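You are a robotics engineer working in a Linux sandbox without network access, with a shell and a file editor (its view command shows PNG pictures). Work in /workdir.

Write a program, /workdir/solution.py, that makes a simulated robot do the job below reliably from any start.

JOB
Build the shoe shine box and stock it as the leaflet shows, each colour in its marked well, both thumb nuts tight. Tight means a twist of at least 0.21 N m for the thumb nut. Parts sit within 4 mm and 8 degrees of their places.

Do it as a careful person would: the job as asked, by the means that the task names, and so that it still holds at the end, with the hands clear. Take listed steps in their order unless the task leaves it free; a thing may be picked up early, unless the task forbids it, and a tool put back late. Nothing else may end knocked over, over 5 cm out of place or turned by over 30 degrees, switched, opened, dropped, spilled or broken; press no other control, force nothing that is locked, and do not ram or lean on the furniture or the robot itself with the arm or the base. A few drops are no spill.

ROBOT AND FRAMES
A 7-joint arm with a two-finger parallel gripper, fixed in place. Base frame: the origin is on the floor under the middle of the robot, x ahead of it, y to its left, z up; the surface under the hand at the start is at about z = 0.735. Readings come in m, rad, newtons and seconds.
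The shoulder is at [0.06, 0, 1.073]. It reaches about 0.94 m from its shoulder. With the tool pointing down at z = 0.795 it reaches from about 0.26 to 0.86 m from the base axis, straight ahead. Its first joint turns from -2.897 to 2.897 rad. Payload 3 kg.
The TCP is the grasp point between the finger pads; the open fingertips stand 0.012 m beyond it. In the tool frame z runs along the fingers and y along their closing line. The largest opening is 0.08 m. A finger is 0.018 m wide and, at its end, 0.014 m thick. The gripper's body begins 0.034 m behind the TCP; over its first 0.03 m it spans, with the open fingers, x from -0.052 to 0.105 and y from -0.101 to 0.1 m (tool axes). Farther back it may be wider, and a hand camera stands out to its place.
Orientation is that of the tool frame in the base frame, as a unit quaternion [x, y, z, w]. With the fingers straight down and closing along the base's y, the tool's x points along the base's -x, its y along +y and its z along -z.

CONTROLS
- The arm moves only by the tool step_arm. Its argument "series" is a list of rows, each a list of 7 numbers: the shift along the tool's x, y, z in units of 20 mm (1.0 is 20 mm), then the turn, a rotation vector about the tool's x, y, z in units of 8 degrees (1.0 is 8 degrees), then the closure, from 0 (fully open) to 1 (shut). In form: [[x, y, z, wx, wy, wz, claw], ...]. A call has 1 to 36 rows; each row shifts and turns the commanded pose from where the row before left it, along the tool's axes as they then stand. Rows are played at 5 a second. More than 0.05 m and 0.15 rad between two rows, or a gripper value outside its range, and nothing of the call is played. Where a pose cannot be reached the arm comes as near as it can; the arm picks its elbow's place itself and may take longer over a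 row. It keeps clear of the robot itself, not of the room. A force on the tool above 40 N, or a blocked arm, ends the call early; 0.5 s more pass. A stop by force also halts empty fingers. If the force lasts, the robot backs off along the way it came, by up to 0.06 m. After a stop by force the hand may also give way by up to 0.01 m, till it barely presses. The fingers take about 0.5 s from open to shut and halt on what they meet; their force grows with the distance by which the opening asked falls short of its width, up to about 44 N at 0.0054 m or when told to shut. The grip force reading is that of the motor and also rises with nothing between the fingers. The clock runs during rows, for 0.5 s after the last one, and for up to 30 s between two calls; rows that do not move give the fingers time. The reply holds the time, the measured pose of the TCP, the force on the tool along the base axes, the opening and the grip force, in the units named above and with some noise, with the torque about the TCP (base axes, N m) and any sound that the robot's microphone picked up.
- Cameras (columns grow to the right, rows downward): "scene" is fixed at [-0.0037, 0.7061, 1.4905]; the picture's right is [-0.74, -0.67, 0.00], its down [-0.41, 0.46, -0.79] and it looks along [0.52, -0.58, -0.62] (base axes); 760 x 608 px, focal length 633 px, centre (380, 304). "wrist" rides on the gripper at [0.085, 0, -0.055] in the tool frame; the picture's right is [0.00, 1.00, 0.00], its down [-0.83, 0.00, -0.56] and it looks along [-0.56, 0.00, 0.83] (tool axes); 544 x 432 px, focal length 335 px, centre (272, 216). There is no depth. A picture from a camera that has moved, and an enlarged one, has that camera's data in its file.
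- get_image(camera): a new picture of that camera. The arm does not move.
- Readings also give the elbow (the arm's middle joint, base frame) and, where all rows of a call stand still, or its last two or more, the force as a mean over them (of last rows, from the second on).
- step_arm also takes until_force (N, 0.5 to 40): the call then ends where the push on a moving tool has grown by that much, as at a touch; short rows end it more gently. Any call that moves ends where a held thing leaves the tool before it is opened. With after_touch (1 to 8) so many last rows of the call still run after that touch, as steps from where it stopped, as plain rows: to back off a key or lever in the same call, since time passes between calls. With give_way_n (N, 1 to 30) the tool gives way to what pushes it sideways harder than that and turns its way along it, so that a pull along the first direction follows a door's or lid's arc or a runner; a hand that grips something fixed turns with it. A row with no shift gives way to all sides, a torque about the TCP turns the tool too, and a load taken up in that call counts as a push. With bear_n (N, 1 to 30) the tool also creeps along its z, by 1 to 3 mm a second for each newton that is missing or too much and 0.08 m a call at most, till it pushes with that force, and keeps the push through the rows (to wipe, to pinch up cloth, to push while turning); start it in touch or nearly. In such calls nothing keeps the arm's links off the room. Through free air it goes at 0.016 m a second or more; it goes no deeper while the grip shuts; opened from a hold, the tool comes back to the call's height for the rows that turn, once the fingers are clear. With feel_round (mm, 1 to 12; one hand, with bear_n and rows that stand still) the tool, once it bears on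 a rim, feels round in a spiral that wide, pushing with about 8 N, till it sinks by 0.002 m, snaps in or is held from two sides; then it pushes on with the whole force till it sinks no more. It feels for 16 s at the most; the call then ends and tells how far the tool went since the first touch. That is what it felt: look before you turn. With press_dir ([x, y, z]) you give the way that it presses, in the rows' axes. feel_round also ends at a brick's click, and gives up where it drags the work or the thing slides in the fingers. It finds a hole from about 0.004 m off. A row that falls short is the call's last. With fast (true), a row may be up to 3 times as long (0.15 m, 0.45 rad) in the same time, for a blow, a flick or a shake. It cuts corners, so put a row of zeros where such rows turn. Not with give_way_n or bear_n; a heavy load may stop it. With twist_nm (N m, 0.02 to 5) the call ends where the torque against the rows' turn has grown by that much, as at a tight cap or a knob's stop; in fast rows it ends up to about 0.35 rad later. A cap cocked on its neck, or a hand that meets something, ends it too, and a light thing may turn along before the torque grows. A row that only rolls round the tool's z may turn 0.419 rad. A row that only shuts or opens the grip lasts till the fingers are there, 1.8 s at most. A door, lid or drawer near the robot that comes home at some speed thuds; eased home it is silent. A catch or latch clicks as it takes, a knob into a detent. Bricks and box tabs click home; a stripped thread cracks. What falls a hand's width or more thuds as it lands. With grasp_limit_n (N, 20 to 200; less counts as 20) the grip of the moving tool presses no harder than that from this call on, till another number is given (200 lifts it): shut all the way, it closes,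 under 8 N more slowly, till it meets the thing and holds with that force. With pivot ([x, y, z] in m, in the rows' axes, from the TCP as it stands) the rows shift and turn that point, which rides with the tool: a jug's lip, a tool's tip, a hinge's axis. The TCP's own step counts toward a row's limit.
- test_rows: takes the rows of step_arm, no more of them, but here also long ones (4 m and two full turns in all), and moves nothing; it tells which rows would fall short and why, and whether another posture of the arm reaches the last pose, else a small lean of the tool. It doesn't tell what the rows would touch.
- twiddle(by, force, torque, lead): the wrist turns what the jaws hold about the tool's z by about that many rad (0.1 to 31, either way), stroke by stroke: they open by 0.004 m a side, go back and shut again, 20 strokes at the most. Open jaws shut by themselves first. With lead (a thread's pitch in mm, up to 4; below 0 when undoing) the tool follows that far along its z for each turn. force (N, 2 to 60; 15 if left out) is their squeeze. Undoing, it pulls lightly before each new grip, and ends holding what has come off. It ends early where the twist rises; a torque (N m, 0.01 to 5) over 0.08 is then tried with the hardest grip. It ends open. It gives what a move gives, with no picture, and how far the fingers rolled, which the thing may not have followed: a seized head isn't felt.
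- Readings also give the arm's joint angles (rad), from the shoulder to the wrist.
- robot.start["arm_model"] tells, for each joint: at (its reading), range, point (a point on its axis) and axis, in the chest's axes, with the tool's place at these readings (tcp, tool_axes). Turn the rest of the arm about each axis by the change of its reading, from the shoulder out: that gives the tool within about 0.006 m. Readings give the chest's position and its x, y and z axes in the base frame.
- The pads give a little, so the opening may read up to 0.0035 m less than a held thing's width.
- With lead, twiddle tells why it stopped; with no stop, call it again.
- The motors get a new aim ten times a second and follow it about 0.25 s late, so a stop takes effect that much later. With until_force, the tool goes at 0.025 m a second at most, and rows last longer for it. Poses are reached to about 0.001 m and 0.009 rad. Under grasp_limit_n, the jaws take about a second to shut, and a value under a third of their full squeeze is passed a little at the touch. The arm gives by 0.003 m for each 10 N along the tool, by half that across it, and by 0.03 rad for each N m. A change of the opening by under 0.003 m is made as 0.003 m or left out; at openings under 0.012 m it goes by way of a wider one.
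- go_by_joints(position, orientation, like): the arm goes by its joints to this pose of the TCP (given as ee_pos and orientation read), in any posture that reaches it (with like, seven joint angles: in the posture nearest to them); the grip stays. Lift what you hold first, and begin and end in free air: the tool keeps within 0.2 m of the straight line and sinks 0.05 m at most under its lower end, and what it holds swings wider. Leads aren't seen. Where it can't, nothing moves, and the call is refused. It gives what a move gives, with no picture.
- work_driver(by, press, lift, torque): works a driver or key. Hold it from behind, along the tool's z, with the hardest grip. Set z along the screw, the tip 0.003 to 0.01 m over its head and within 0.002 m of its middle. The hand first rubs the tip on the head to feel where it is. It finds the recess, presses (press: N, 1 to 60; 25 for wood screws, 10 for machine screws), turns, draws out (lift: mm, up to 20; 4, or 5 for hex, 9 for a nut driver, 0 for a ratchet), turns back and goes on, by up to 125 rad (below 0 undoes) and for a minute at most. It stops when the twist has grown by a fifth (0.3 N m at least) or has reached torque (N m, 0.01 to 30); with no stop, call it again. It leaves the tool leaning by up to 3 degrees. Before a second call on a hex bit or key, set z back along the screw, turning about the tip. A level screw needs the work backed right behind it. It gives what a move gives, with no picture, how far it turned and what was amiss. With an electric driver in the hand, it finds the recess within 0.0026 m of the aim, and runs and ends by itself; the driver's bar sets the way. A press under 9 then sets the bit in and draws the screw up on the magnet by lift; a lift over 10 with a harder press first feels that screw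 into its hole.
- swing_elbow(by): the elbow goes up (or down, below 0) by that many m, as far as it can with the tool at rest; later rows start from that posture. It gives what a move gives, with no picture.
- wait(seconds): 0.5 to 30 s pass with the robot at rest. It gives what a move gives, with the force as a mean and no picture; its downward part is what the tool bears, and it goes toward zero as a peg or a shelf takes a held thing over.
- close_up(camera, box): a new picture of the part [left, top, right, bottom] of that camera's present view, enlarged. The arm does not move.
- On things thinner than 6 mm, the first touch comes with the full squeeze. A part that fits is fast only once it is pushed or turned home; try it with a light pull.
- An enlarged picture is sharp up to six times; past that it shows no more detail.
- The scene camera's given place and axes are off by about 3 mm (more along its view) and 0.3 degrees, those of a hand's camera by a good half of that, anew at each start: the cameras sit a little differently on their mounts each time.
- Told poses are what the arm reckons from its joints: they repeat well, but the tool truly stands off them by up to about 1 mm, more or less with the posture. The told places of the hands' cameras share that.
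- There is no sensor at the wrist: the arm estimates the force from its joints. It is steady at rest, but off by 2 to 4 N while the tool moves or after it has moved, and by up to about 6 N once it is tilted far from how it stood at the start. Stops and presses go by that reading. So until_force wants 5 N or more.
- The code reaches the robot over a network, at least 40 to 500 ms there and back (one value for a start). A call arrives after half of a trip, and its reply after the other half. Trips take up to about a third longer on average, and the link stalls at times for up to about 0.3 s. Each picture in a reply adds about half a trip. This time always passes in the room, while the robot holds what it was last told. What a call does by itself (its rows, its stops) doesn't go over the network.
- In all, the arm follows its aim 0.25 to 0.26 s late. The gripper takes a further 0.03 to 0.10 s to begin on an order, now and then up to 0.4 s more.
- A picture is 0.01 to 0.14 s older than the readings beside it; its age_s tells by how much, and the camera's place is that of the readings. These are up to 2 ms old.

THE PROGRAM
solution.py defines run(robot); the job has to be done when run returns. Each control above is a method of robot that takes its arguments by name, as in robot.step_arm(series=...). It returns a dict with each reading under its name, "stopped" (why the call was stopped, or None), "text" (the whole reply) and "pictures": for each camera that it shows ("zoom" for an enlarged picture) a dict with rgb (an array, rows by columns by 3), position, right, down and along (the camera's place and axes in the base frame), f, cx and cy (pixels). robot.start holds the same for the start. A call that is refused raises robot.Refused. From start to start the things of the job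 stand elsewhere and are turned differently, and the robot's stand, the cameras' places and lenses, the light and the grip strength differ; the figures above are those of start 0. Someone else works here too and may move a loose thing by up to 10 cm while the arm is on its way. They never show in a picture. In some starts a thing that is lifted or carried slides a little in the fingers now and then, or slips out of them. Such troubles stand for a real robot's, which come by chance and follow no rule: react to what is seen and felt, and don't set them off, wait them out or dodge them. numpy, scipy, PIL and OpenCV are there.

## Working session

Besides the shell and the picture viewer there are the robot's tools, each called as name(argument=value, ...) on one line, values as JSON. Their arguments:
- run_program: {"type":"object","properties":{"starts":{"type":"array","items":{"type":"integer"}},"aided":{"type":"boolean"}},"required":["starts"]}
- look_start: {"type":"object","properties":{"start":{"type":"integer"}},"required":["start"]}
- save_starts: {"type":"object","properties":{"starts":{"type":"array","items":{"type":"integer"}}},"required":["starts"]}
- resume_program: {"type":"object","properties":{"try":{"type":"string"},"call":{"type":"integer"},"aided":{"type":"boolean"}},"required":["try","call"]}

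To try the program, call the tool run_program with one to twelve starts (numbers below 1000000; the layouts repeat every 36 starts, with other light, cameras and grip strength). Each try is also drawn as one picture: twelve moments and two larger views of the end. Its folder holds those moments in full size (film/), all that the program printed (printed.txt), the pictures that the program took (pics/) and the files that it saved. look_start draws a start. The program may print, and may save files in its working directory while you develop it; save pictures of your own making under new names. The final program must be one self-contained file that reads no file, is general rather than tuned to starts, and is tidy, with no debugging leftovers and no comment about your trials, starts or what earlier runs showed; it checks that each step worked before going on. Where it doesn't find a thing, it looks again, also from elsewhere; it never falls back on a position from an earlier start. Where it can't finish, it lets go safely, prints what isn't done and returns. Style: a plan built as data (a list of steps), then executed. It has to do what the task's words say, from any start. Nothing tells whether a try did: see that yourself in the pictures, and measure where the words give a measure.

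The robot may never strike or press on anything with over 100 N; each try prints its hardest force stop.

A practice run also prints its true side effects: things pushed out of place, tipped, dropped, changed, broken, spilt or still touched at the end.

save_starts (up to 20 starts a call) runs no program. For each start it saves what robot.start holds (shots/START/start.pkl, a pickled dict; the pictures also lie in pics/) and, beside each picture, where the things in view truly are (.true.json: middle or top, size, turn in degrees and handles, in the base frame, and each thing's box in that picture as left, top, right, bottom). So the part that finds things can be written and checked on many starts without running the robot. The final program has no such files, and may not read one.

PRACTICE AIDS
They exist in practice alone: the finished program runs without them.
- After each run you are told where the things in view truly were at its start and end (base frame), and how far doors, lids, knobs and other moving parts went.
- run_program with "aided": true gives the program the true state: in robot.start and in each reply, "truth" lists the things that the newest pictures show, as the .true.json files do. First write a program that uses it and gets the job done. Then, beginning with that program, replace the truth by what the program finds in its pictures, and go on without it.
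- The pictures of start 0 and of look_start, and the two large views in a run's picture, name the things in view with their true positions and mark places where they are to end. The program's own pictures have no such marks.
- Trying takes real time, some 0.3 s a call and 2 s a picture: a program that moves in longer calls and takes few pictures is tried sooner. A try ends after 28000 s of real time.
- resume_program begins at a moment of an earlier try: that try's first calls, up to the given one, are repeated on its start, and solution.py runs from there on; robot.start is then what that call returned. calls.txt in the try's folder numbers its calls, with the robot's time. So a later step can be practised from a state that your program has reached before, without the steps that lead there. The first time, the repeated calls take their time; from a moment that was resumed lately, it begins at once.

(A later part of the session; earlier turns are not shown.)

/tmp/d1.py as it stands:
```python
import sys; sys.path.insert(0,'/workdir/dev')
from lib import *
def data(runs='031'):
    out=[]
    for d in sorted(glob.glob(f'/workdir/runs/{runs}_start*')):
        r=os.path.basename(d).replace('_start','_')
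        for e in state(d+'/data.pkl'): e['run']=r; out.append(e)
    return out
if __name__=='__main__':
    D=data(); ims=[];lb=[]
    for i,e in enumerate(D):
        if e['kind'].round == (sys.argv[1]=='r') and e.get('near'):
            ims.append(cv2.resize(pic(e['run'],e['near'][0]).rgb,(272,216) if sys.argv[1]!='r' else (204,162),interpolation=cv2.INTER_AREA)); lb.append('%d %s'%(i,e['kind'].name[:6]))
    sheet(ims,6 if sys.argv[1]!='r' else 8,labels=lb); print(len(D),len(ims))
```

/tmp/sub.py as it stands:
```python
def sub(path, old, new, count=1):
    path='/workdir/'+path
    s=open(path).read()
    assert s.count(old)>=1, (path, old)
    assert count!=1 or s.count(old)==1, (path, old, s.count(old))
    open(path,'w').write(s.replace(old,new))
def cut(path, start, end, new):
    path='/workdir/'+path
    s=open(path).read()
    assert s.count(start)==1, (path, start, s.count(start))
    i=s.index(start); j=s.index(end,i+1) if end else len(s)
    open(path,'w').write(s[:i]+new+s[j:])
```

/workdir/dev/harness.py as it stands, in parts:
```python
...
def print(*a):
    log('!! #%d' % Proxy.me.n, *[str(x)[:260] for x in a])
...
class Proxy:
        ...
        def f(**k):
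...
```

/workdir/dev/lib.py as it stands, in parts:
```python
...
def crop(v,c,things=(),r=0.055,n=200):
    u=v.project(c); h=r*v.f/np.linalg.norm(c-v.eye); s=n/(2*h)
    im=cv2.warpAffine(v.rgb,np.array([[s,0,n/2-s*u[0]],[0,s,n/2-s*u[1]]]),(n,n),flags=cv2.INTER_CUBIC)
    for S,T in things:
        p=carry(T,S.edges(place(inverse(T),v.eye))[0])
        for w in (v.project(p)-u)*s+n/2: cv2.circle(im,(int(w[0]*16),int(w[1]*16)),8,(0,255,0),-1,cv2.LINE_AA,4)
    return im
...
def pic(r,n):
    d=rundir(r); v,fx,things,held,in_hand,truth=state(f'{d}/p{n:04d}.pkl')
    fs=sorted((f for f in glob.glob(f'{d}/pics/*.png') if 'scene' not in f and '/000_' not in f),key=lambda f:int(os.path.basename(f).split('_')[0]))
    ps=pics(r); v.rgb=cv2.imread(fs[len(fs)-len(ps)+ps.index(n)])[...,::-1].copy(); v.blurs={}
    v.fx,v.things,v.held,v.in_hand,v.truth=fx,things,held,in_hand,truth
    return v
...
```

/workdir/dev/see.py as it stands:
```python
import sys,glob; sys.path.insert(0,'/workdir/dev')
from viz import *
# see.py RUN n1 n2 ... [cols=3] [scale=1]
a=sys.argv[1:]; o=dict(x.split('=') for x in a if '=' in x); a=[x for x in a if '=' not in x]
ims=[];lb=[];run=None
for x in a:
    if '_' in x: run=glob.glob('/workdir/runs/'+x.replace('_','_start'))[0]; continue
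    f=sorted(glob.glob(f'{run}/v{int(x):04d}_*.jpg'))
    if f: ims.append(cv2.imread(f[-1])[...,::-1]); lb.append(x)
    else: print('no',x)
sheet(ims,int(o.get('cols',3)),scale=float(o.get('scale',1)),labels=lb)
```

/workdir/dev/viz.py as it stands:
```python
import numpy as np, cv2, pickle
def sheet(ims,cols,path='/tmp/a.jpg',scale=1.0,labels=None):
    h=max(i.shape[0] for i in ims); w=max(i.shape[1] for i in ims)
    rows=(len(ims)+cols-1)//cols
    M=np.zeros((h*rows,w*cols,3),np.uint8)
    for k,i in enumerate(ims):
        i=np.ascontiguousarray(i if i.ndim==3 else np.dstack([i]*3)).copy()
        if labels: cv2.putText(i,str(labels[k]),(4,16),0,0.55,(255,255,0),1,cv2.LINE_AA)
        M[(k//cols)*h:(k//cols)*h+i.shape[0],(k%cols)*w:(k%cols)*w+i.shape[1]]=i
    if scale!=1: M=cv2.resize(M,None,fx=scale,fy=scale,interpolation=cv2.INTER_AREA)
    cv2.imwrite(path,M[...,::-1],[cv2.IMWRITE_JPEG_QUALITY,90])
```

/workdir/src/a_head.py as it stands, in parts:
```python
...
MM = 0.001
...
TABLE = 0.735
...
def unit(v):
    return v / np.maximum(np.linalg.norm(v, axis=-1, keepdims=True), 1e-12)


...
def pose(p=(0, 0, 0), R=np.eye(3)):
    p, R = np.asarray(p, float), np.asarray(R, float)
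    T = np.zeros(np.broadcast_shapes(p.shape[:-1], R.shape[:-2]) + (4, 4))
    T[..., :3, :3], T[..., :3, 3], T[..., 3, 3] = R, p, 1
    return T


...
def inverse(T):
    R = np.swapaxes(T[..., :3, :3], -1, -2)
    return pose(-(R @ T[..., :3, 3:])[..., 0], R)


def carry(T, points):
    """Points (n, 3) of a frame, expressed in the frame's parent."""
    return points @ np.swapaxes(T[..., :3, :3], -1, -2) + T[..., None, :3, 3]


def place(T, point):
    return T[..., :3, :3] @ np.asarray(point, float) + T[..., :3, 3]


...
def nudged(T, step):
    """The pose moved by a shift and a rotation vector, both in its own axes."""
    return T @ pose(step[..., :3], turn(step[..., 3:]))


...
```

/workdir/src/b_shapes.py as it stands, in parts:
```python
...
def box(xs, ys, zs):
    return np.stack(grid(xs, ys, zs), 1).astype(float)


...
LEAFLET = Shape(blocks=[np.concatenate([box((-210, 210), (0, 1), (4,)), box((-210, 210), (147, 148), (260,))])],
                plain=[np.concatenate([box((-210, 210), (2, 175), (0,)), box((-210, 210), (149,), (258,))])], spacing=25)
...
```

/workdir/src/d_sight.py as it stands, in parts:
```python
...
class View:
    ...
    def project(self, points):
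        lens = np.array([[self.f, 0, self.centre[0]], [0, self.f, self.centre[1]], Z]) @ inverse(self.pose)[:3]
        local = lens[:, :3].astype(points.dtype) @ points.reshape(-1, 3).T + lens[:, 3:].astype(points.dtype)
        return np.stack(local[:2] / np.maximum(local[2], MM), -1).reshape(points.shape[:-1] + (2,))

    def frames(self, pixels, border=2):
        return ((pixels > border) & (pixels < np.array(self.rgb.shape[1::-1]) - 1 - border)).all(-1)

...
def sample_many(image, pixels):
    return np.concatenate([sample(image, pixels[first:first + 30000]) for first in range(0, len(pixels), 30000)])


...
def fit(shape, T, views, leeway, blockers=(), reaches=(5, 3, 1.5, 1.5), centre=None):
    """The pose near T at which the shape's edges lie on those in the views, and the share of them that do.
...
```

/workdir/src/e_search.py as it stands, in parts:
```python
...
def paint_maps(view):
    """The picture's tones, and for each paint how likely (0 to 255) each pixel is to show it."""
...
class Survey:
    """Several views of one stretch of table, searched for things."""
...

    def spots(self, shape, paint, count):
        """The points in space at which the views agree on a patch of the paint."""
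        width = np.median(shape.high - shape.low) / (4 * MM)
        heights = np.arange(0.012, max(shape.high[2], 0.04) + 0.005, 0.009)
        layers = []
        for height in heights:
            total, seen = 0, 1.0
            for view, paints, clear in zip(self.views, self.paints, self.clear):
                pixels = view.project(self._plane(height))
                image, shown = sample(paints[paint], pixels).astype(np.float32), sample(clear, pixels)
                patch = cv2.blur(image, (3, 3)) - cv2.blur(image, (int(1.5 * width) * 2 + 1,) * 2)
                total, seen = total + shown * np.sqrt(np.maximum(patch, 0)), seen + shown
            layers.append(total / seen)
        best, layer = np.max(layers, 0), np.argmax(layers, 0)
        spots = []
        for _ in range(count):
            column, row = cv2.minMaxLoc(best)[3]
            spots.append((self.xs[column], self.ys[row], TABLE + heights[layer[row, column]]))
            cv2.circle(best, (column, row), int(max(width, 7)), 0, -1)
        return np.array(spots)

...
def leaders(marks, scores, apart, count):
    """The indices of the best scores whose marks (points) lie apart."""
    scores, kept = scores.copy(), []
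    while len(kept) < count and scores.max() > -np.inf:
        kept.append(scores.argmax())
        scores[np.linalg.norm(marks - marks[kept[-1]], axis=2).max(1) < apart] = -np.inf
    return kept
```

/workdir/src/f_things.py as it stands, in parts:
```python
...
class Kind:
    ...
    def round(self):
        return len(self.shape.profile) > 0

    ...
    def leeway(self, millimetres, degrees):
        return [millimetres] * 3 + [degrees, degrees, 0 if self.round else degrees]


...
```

View /tmp/a.jpg

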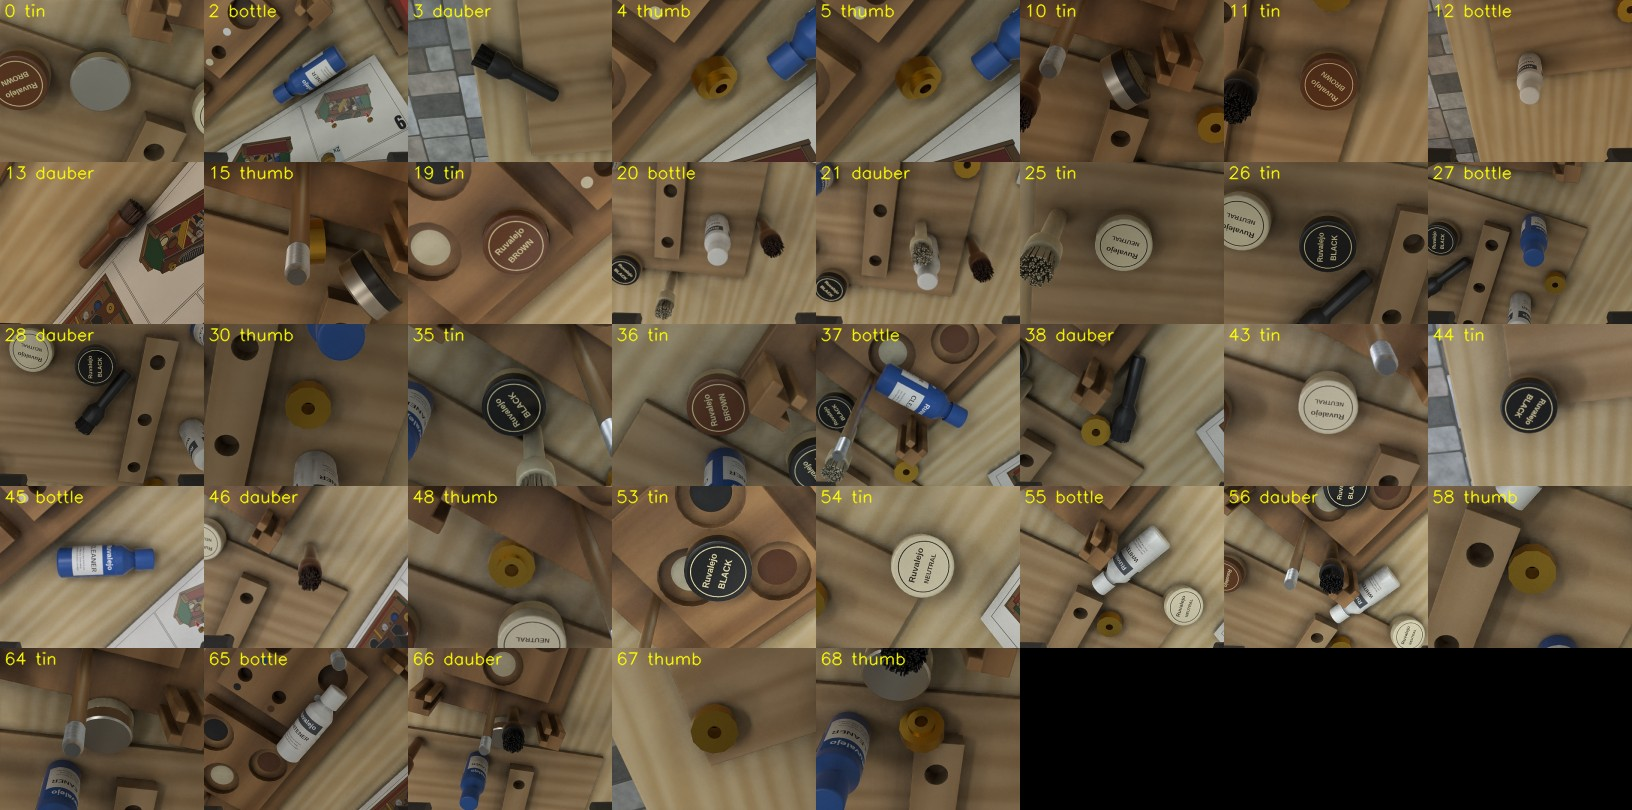

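```bash
cd /workdir; cp -r src /tmp/src_031; python - <<'E'
import sys; sys.path.insert(0,'/tmp')
from sub import *
sub('src/e_search.py','''    def spots(self, shape, paint, count):
        """The points in space at which the views agree on a patch of the paint."""
        width = np.median(shape.high - shape.low) / (4 * MM)
        heights = np.arange(0.012, max(shape.high[2], 0.04) + 0.005, 0.009)
''','''    def spots(self, shape, paint, count, top=0.04):
        """The points in space, up to the shape's height or the top, at which the views agree on a patch of the paint."""
        width = np.median(shape.high - shape.low) / (4 * MM)
        heights = np.arange(0.012, max(shape.high[2], top) + 0.005, 0.009)
''')
E
cat > /tmp/d3.py <<'E'
import sys; sys.path.insert(0,'/tmp')
from d1 import *
def cover(self, shape, poses, images, count):
    points = self.random.permutation(shape.skin)[:count].astype(np.float32)
    size = shape.high - shape.low
    faces, poses, total = np.prod(size) / size, poses.astype(np.float32), 0
    for view, image in zip(self.views, images):
        rays = place(inverse(poses), view.eye) - shape.middle
        area = np.abs(unit(rays)) @ faces / faces.max() * 0.16 / (rays ** 2).sum(1)
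        total = total + area * sample_many(image, view.project(carry(poses, points))).mean(1)
    return total / len(self.views)
def by_cover(self, shape, paint, spots, known, count):
    maps = []
    for view, paints, clear in zip(self.views, self.paints, self.clear):
        image = (paints[paint] / 255 - 0.45).astype(np.float32) * clear
        for other, T in known:
            mask = np.zeros(image.shape, np.uint8)
            cv2.fillConvexPoly(mask, cv2.convexHull(view.project(carry(T, other.corners)).astype(np.int32)), 1)
            image[cv2.dilate(mask, np.ones((3, 3))) > 0] = np.minimum(image, 0)[cv2.dilate(mask, np.ones((3, 3))) > 0]
        maps.append(image)
    size = shape.high - shape.low
    poses = pose(np.repeat(spots, 300, 0), Rotation.random(300 * len(spots), 0).as_matrix())
    poses = poses @ pose(-shape.middle + self.random.uniform(-0.35, 0.35, (len(poses), 3)) * size)
    marks = box(*np.transpose([shape.low, shape.high]))
    for stride in np.geomspace(0.016, MM, 16):
        images = [cv2.GaussianBlur(image, (0, 0), 400 * stride) for image in maps]
        lowest = (poses[:, 2, :3] @ shape.corners.T).min(1) + poses[:, 2, 3] - TABLE
        poses[:, 2, 3] += np.clip(lowest, -MM, 0.15) - lowest
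        scores = cover(self, shape, poses, images, 120 if stride > 3 * MM else 400)
        kept = leaders(carry(poses, marks), scores, 0.03, count + int(1500 * stride))
        best = poses[kept], scores[kept]
        steps = self.random.normal(size=(len(kept), 40, 6)) * stride * np.concatenate([np.ones(3), 1.4 / np.sqrt((size ** 2).sum() - size ** 2)])
        steps[:, 0] = 0
        poses = (nudged((poses[kept] @ pose(shape.middle))[:, None], steps) @ pose(-shape.middle)).reshape(-1, 4, 4)
    return best
if __name__=='__main__':
  D=data(); ims=[];lb=[]
  for i,e in enumerate(D):
    k=e['kind']
    if not k.panel or 'true' not in e or (len(sys.argv)>1 and str(i) not in sys.argv[1:]): continue
    V=[pic(e['run'],n) for n in e['first']]; t0=time.time()
    S=Survey(V); c=np.array(e['true']['centre'])
    known=[t.solid for t in V[0].things if t.pose is not None and t.paint==e['paint']]+[(LEAFLET,V[0].fx[LEAFLET])][:0]
    spots=S.spots(k.shape,e['paint'],12,0.11)
    P,sc=by_cover(S,k.shape,e['paint'],spots,known,6); t1=time.time()
    F=[fit(k.shape,T,V,k.leeway(4,6),reaches=(5,4,3,2)) for T in P]
    b=max(range(len(F)),key=lambda j:F[j].quality+2*sc[j])
    err=lambda T:np.linalg.norm(place(T,k.shape.middle)-c)/MM
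    print(i,k.name,len(V),'t %.1f %.1f'%(t1-t0,time.time()-t1),'best',b,'err %.0f'%err(F[b].pose),' '.join('%.2f/%.2f/%.0f'%(s,f.quality,err(f.pose)) for s,f in zip(sc[:4],F)))
    ims.append(crop(V[len(V)//2],c,[(k.shape,F[b].pose)],r=0.16,n=270)); lb.append(str(i))
  sheet(ims,6,labels=lb)
E
python /tmp/d3.py
```

```text
6 side panel 3 t 0.7 0.3 best 2 err 1 0.15/0.68/6 0.15/0.69/6 0.14/0.73/1 0.13/0.62/12
7 divider 3 t 0.7 0.2 best 0 err 0 0.18/0.73/0 0.17/0.73/0 0.16/0.70/2 0.16/0.73/0
8 end panel 3 t 0.6 0.1 best 6 err 510 0.03/0.32/518 0.03/0.33/506 0.03/0.19/492 0.03/0.28/502
16 side panel 3 t 0.7 0.3 best 1 err 19 0.18/0.44/19 0.17/0.58/19 0.16/0.41/47 0.16/0.58/26
17 divider 3 t 0.7 0.2 best 0 err 1 0.44/0.91/1 0.43/0.91/1 0.42/0.77/3 0.42/0.91/1
18 end panel 3 t 0.7 0.2 best 0 err 1 0.26/0.65/1 0.23/0.26/10 0.22/0.45/7 0.22/0.37/15
22 side panel 3 t 0.6 0.3 best 3 err 7 0.36/0.58/7 0.36/0.54/23 0.35/0.61/7 0.35/0.72/7
23 divider 3 t 0.7 0.2 best 0 err 2 0.17/0.82/2 0.16/0.82/2 0.16/0.82/2 0.16/0.82/2
24 end panel 3 t 0.7 0.2 best 0 err 2 0.27/0.76/2 0.22/0.76/2 0.22/0.76/2 0.21/0.50/5
31 side panel 3 t 0.6 0.3 best 2 err 0 0.33/0.55/6 0.32/0.57/6 0.32/0.75/0 0.31/0.43/10
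32 divider 3 t 0.6 0.2 best 0 err 1 0.43/0.91/1 0.42/0.91/1 0.41/0.91/1 0.41/0.75/3
33 end panel 3 t 0.6 0.2 best 0 err 1 0.21/0.88/1 0.21/0.88/1 0.19/0.88/1 0.18/0.46/6
39 side panel 3 t 0.6 0.3 best 1 err 0 0.32/0.59/7 0.32/0.77/0 0.31/0.76/5 0.30/0.51/23
40 divider 3 t 0.6 0.2 best 0 err 1 0.47/0.85/1 0.46/0.85/1 0.46/0.85/1 0.44/0.85/1
41 end panel 3 t 0.7 0.2 best 0 err 1 0.23/0.69/1 0.22/0.69/1 0.19/0.60/1 0.19/0.45/7
49 side panel 3 t 0.7 0.3 best 1 err 1 0.38/0.56/7 0.38/0.71/1 0.37/0.56/7 0.37/0.55/7
50 divider 3 t 0.7 0.1 best 0 err 7 0.17/0.63/7 0.17/0.61/14 0.17/0.61/14 0.15/0.50/39
51 end panel 3 t 0.7 0.2 best 0 err 1 0.39/0.73/1 0.39/0.73/1 0.38/0.73/1 0.36/0.73/1
59 side panel 3 t 0.7 0.3 best 2 err 11 0.30/0.68/8 0.28/0.66/17 0.28/0.75/11 0.27/0.56/27
60 divider 3 t 0.7 0.2 best 0 err 1 0.20/0.85/1 0.19/0.85/1 0.19/0.85/1 0.17/0.85/1
61 end panel 3 t 0.7 0.2 best 2 err 8 0.33/0.45/7 0.33/0.45/7 0.33/0.46/8 0.32/0.46/7
69 side panel 3 t 0.7 0.3 best 2 err 1 0.24/0.66/6 0.23/0.66/6 0.23/0.70/1 0.23/0.70/1
70 divider 3 t 0.7 0.2 best 0 err 1 0.38/0.79/1 0.38/0.79/1 0.38/0.79/1 0.36/0.79/1
71 end panel 3 t 0.7 0.2 best 0 err 19 0.10/0.48/19 0.10/0.42/16 0.10/0.37/7 0.09/0.35/13
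```

View /tmp/a.jpg

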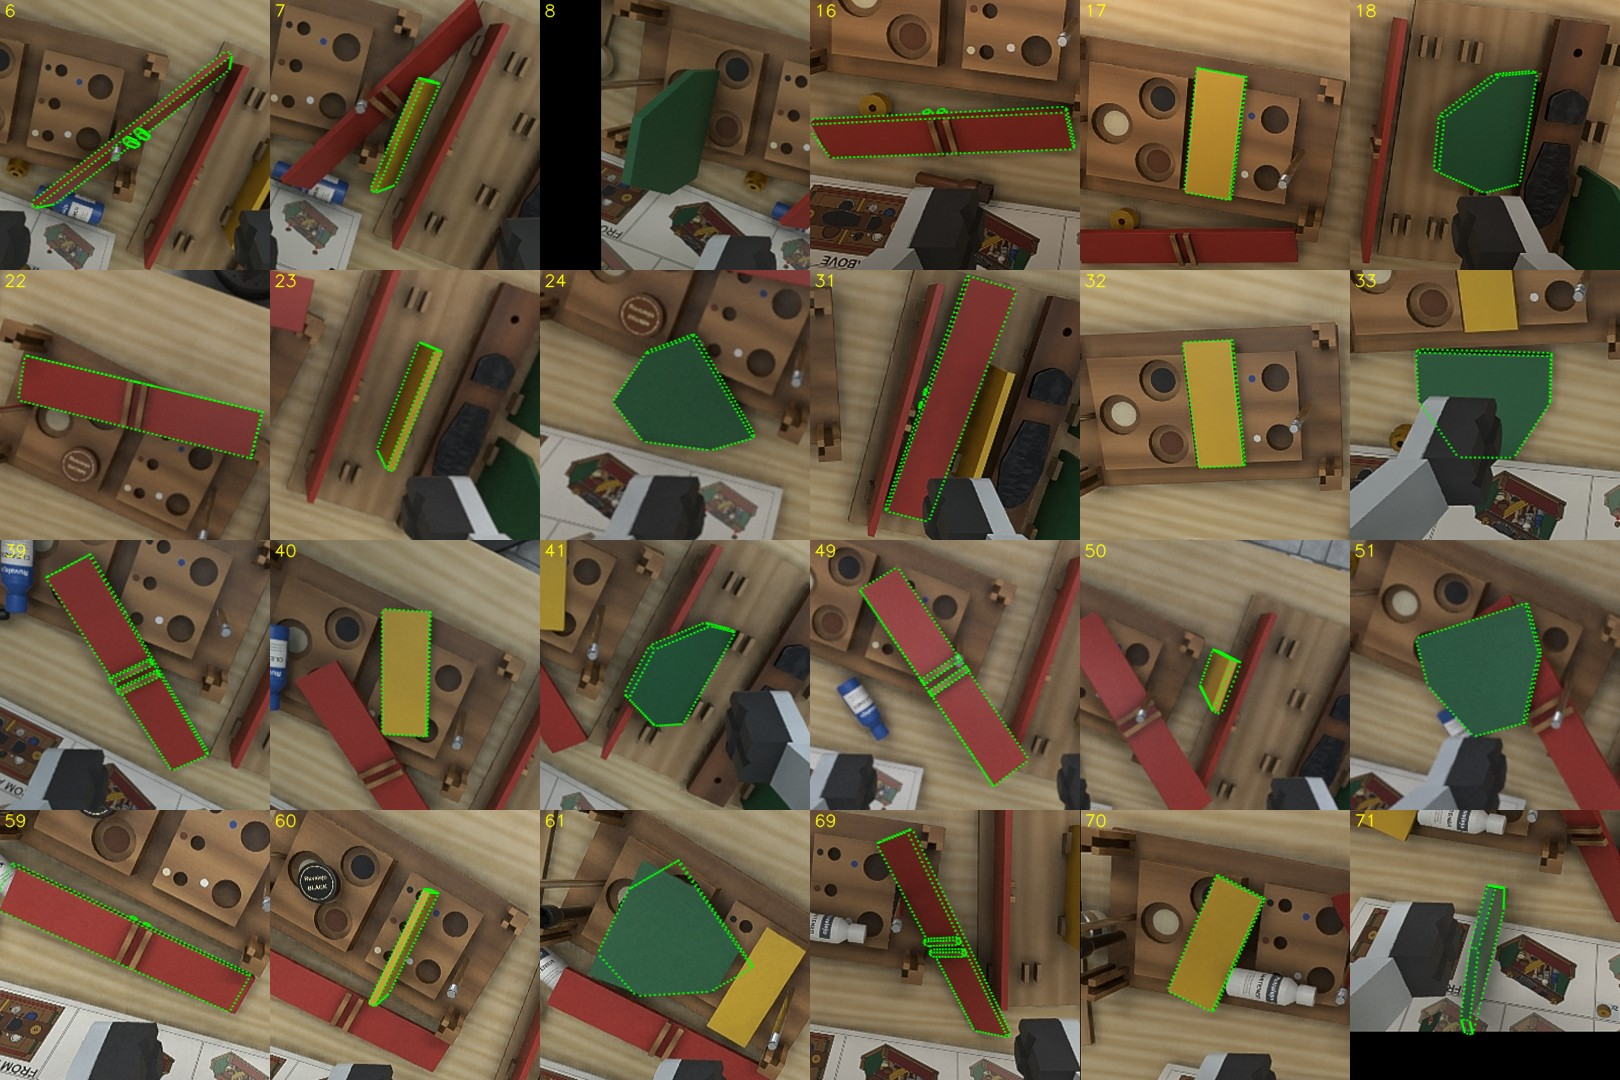

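```bash
cd /workdir; cat > /tmp/d4.py <<'E'
import sys; sys.path.insert(0,'/tmp')
from d1 import *
D=data()
for i in (0,64,10):
    e=D[i]; c=np.array(e['true']['centre'])+(0.0105*Z if i!=10 else 0)
    for n in e['first']:
        v=pic(e['run'],n); t,m=paint_maps(v); u=v.project(c).astype(int)
        if v.frames(u): print(i,(t[u[1]-3:u[1]+4,u[0]-3:u[0]+4].astype(float).mean((0,1))*(0.25,0.12,0.08)).round(2),{k:int(x[u[1]-3:u[1]+4,u[0]-3:u[0]+4].mean()) for k,x in m.items() if x[u[1]-3:u[1]+4,u[0]-3:u[0]+4].mean()>10})
E
python /tmp/d4.py; grep -n '!!' runs/030_start15/log.txt | cut -c1-170 | head -30
```

```text
0 [-0.09 -0.29  0.02] {'cream': 10, 'white': 235}
0 [-0.2  -0.28  0.01] {'black': 20, 'cream': 10, 'white': 220}
0 [-0.01 -0.29  0.01] {'cream': 16, 'white': 231}
64 [-0.73 -0.23  0.04] {'black': 226, 'white': 20}
64 [-0.6  -0.24  0.03] {'black': 189, 'white': 56}
64 [-0.35 -0.28  0.01] {'black': 60, 'white': 183}
10 [-0.71 -0.36  0.03] {'black': 175, 'white': 69}
10 [ 0.08 -0.31  0.02] {'white': 251}
10 [-0.65 -0.    0.03] {'wood': 149, 'black': 25, 'white': 69}
50:!! #124 FORCED DROP of green end panel at [-202.   42.  302.]
51:!! #125 lost green end panel near [0.51 0.24 0.99]
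52:!! #125 an end panel into its slots: the green end panel has left the fingers
56:!! #135 lost green end panel near [0.51 0.24 0.99]
62:!! #159 set aside red side panel
65:!! #165 lost red side panel near [0.46 0.4  0.78]
69:!! #180 lost red side panel near [0.46 0.4  0.78]
73:!! #186 lost red side panel near [0.46 0.4  0.78]
86:!! #220 set down red side panel
```

```bash
cd /workdir; sed -n 44,100p runs/030_start15/log.txt | cut -c1-200; python dev/see.py 030_15 131 134 143 146 155 158 cols=3 scale=0.7
```

```text
   #115 refit green end panel q0.68 n361 [-0.0 -0.0 0.0 | -0.01 0.03 0.02] tilt 0
   T #118 held green end panel in tool [15.1  0.1 54.5], believed [15.4  0.  53.9] tilt 0
   #119 gap 7.8
   #120 load q0.69 n52 [0.0 0.2 -0.0 | -0.00 0.00 0.07]
   #123 step_arm: heard: thud [-1.7, -2.2, -1.4] [0.1, 0.11, 0.0]
   T #123 green end panel moved [0.069, 0.566, 0.987] -> [0.255, 0.512, 0.805] tilt 0 -> 0 yaw 48.0 -> 46.0 (tcp [0.39 0.45 1.04])
!! #124 FORCED DROP of green end panel at [-202.   42.  302.]
!! #125 lost green end panel near [0.51 0.24 0.99]
!! #125 an end panel into its slots: the green end panel has left the fingers
STEP 13  an end panel into its slots call 126 cpu 56
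   #135 refit green end panel q0.22 n199 [1.7 -1.0 0.9 | -0.62 -1.83 0.78] tilt 2
   #135 locate green end panel q0.31 n201 [6.6 -12.3 -0.7 | -3.46 -0.68 -1.23] tilt 3
!! #135 lost green end panel near [0.51 0.24 0.99]
   #144 identify ['red side panel None', 'green end panel None']
   #153 identify ['red side panel [0.46 0.4  0.78] t6', 'green end panel [0.26 0.51 0.81] t1']
   #159 refit green end panel q0.68 n257 [-0.4 0.4 -1.1 | -0.22 0.54 0.26] tilt 0
   #159 locate green end panel q0.68 n257 [-0.4 0.4 -1.1 | -0.22 0.54 0.26] tilt 0
   #159 refit green end panel q0.65 n256 [-0.1 -0.5 -0.0 | 0.00 -0.00 0.00] tilt 0
!! #159 set aside red side panel
   #165 refit red side panel q0.50 n120 [1.9 -2.4 -0.4 | -2.87 -2.87 -2.90] tilt 2
   #165 locate red side panel q0.60 n303 [9.1 -9.4 6.9 | -8.68 -5.51 -3.89] tilt 4
!! #165 lost red side panel near [0.46 0.4  0.78]
   #174 identify ['red side panel [0.48 0.38 0.78] t13']
   #180 refit red side panel q0.47 n124 [-0.4 0.4 -2.4 | 0.46 3.37 -0.20] tilt 12
   #180 locate red side panel q0.49 n159 [-3.3 0.4 -1.3 | 0.33 9.22 -0.55] tilt 15
!! #180 lost red side panel near [0.46 0.4  0.78]
   #180 identify ['red side panel [0.45 0.4  0.78] t23']
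   #186 refit red side panel q0.50 n216 [0.7 3.8 -0.7 | 3.88 0.30 -0.23] tilt 19
   #186 locate red side panel q0.65 n141 [1.3 -4.8 -2.5 | 3.12 -0.70 -0.53] tilt 19
!! #186 lost red side panel near [0.46 0.4  0.78]
   #195 identify ['red side panel None']
   #204 identify ['red side panel [0.33 0.51 0.76] t21']
   #210 refit red side panel q0.52 n348 [1.1 -0.1 0.5 | 0.03 -0.14 -0.10] tilt 21
   #210 locate red side panel q0.66 n427 [40.2 -0.0 0.3 | -0.08 -0.07 179.94] tilt 20
   #210 advance red side panel at [-179.6 28.0 0.6 | 15.87 15.78 88.68] cpu 100
!  #210 take red side panel cost 3.0 gap 22 hold [76.4 0.0 39.8 | 0.00 20.00 0.00] tool z [-0.47 -0.01 -0.88]
   #214 refit red side panel q0.79 n95 [-0.7 -0.0 0.4 | -0.11 0.50 -0.04] tilt 20
   #214 refit red side panel q0.69 n524 [-0.1 0.0 0.0 | -0.02 0.02 -0.01] tilt 20
   #216 refit red side panel q0.76 n71 [-0.1 0.2 -1.7 | 0.23 -0.17 0.01] tilt 21
   #216 refit red side panel q0.70 n593 [0.0 -0.0 -0.0 | -0.01 -0.01 0.01] tilt 20
   T #219 held red side panel in tool [66.5  2.5 39.5], believed [67.1  3.  39. ] tilt 20
   #220 gap 7.8
!! #220 set down red side panel
   #221 load q0.68 n51 [-0.0 0.2 -0.0 | -0.00 0.00 0.14]
   #227 load q0.69 n52 [-0.0 -0.0 -0.0 | -0.00 0.00 0.04]
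   #229 stirred [-260.2 -12.4 14.1 | -0.16 -0.07 -87.26] force [ 0.1 -1.5  1. ]
   #231 step_arm: stopped in row 5: the force on the tool changed by as much as was asked; the commanded pose now lies on the ro [0.4, -2.1, -0.3] [0.26, 0.22, -0.01]
   #231 release at [-260.3 -12.1 7.8 | -0.14 -0.07 -87.25] force [ 0.4 -2.1 -0.3]
   #240 refit green end panel q0.71 n255 [-0.4 0.8 0.2 | 0.13 -0.18 -0.24] tilt 0
   #240 locate green end panel q0.71 n255 [-0.4 0.8 0.2 | 0.13 -0.18 -0.24] tilt 0
   #240 refit green end panel q0.70 n255 [-0.2 -0.2 -0.0 | 0.00 -0.00 0.00] tilt 0
   #240 advance green end panel at [-222.3 12.4 7.6 | -0.26 -0.23 90.88] cpu 104
!  #240 take green end panel cost 0.9 gap 22 hold [24.5 0.0 113.0 | 0.00 10.00 0.00] tool z [-0.12 -0.12 -0.98]
   #244 refit green end panel q0.63 n60 [-0.3 -0.3 -0.9 | -0.02 0.08 -0.01] tilt 0
   #244 refit green end panel q0.69 n315 [0.2 0.2 0.1 | 0.15 -0.22 0.05] tilt 0
   #246 refit green end panel q0.65 n60 [-0.4 0.1 -1.0 | -0.16 0.22 -0.05] tilt 0
   #246 refit green end panel q0.67 n374 [-0.0 0.0 -0.2 | -0.06 -0.01 -0.01] tilt 0
no 131
no 134
no 143
no 146
no 155
no 158Traceback (most recent call last):
  File "/workdir/dev/see.py", line 11, in <module>
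    sheet(ims,int(o.get('cols',3)),scale=float(o.get('scale',1)),labels=lb)
    ~~~~~^^^^^^^^^^^^^^^^^^^^^^^^^^^^^^^^^^^^^^^^^^^^^^^^^^^^^^^^^^^^^^^^^^
  File "/workdir/dev/viz.py", line 3, in sheet
    h=max(i.shape[0] for i in ims); w=max(i.shape[1] for i in ims)
ValueError: max() iterable argument is empty
```

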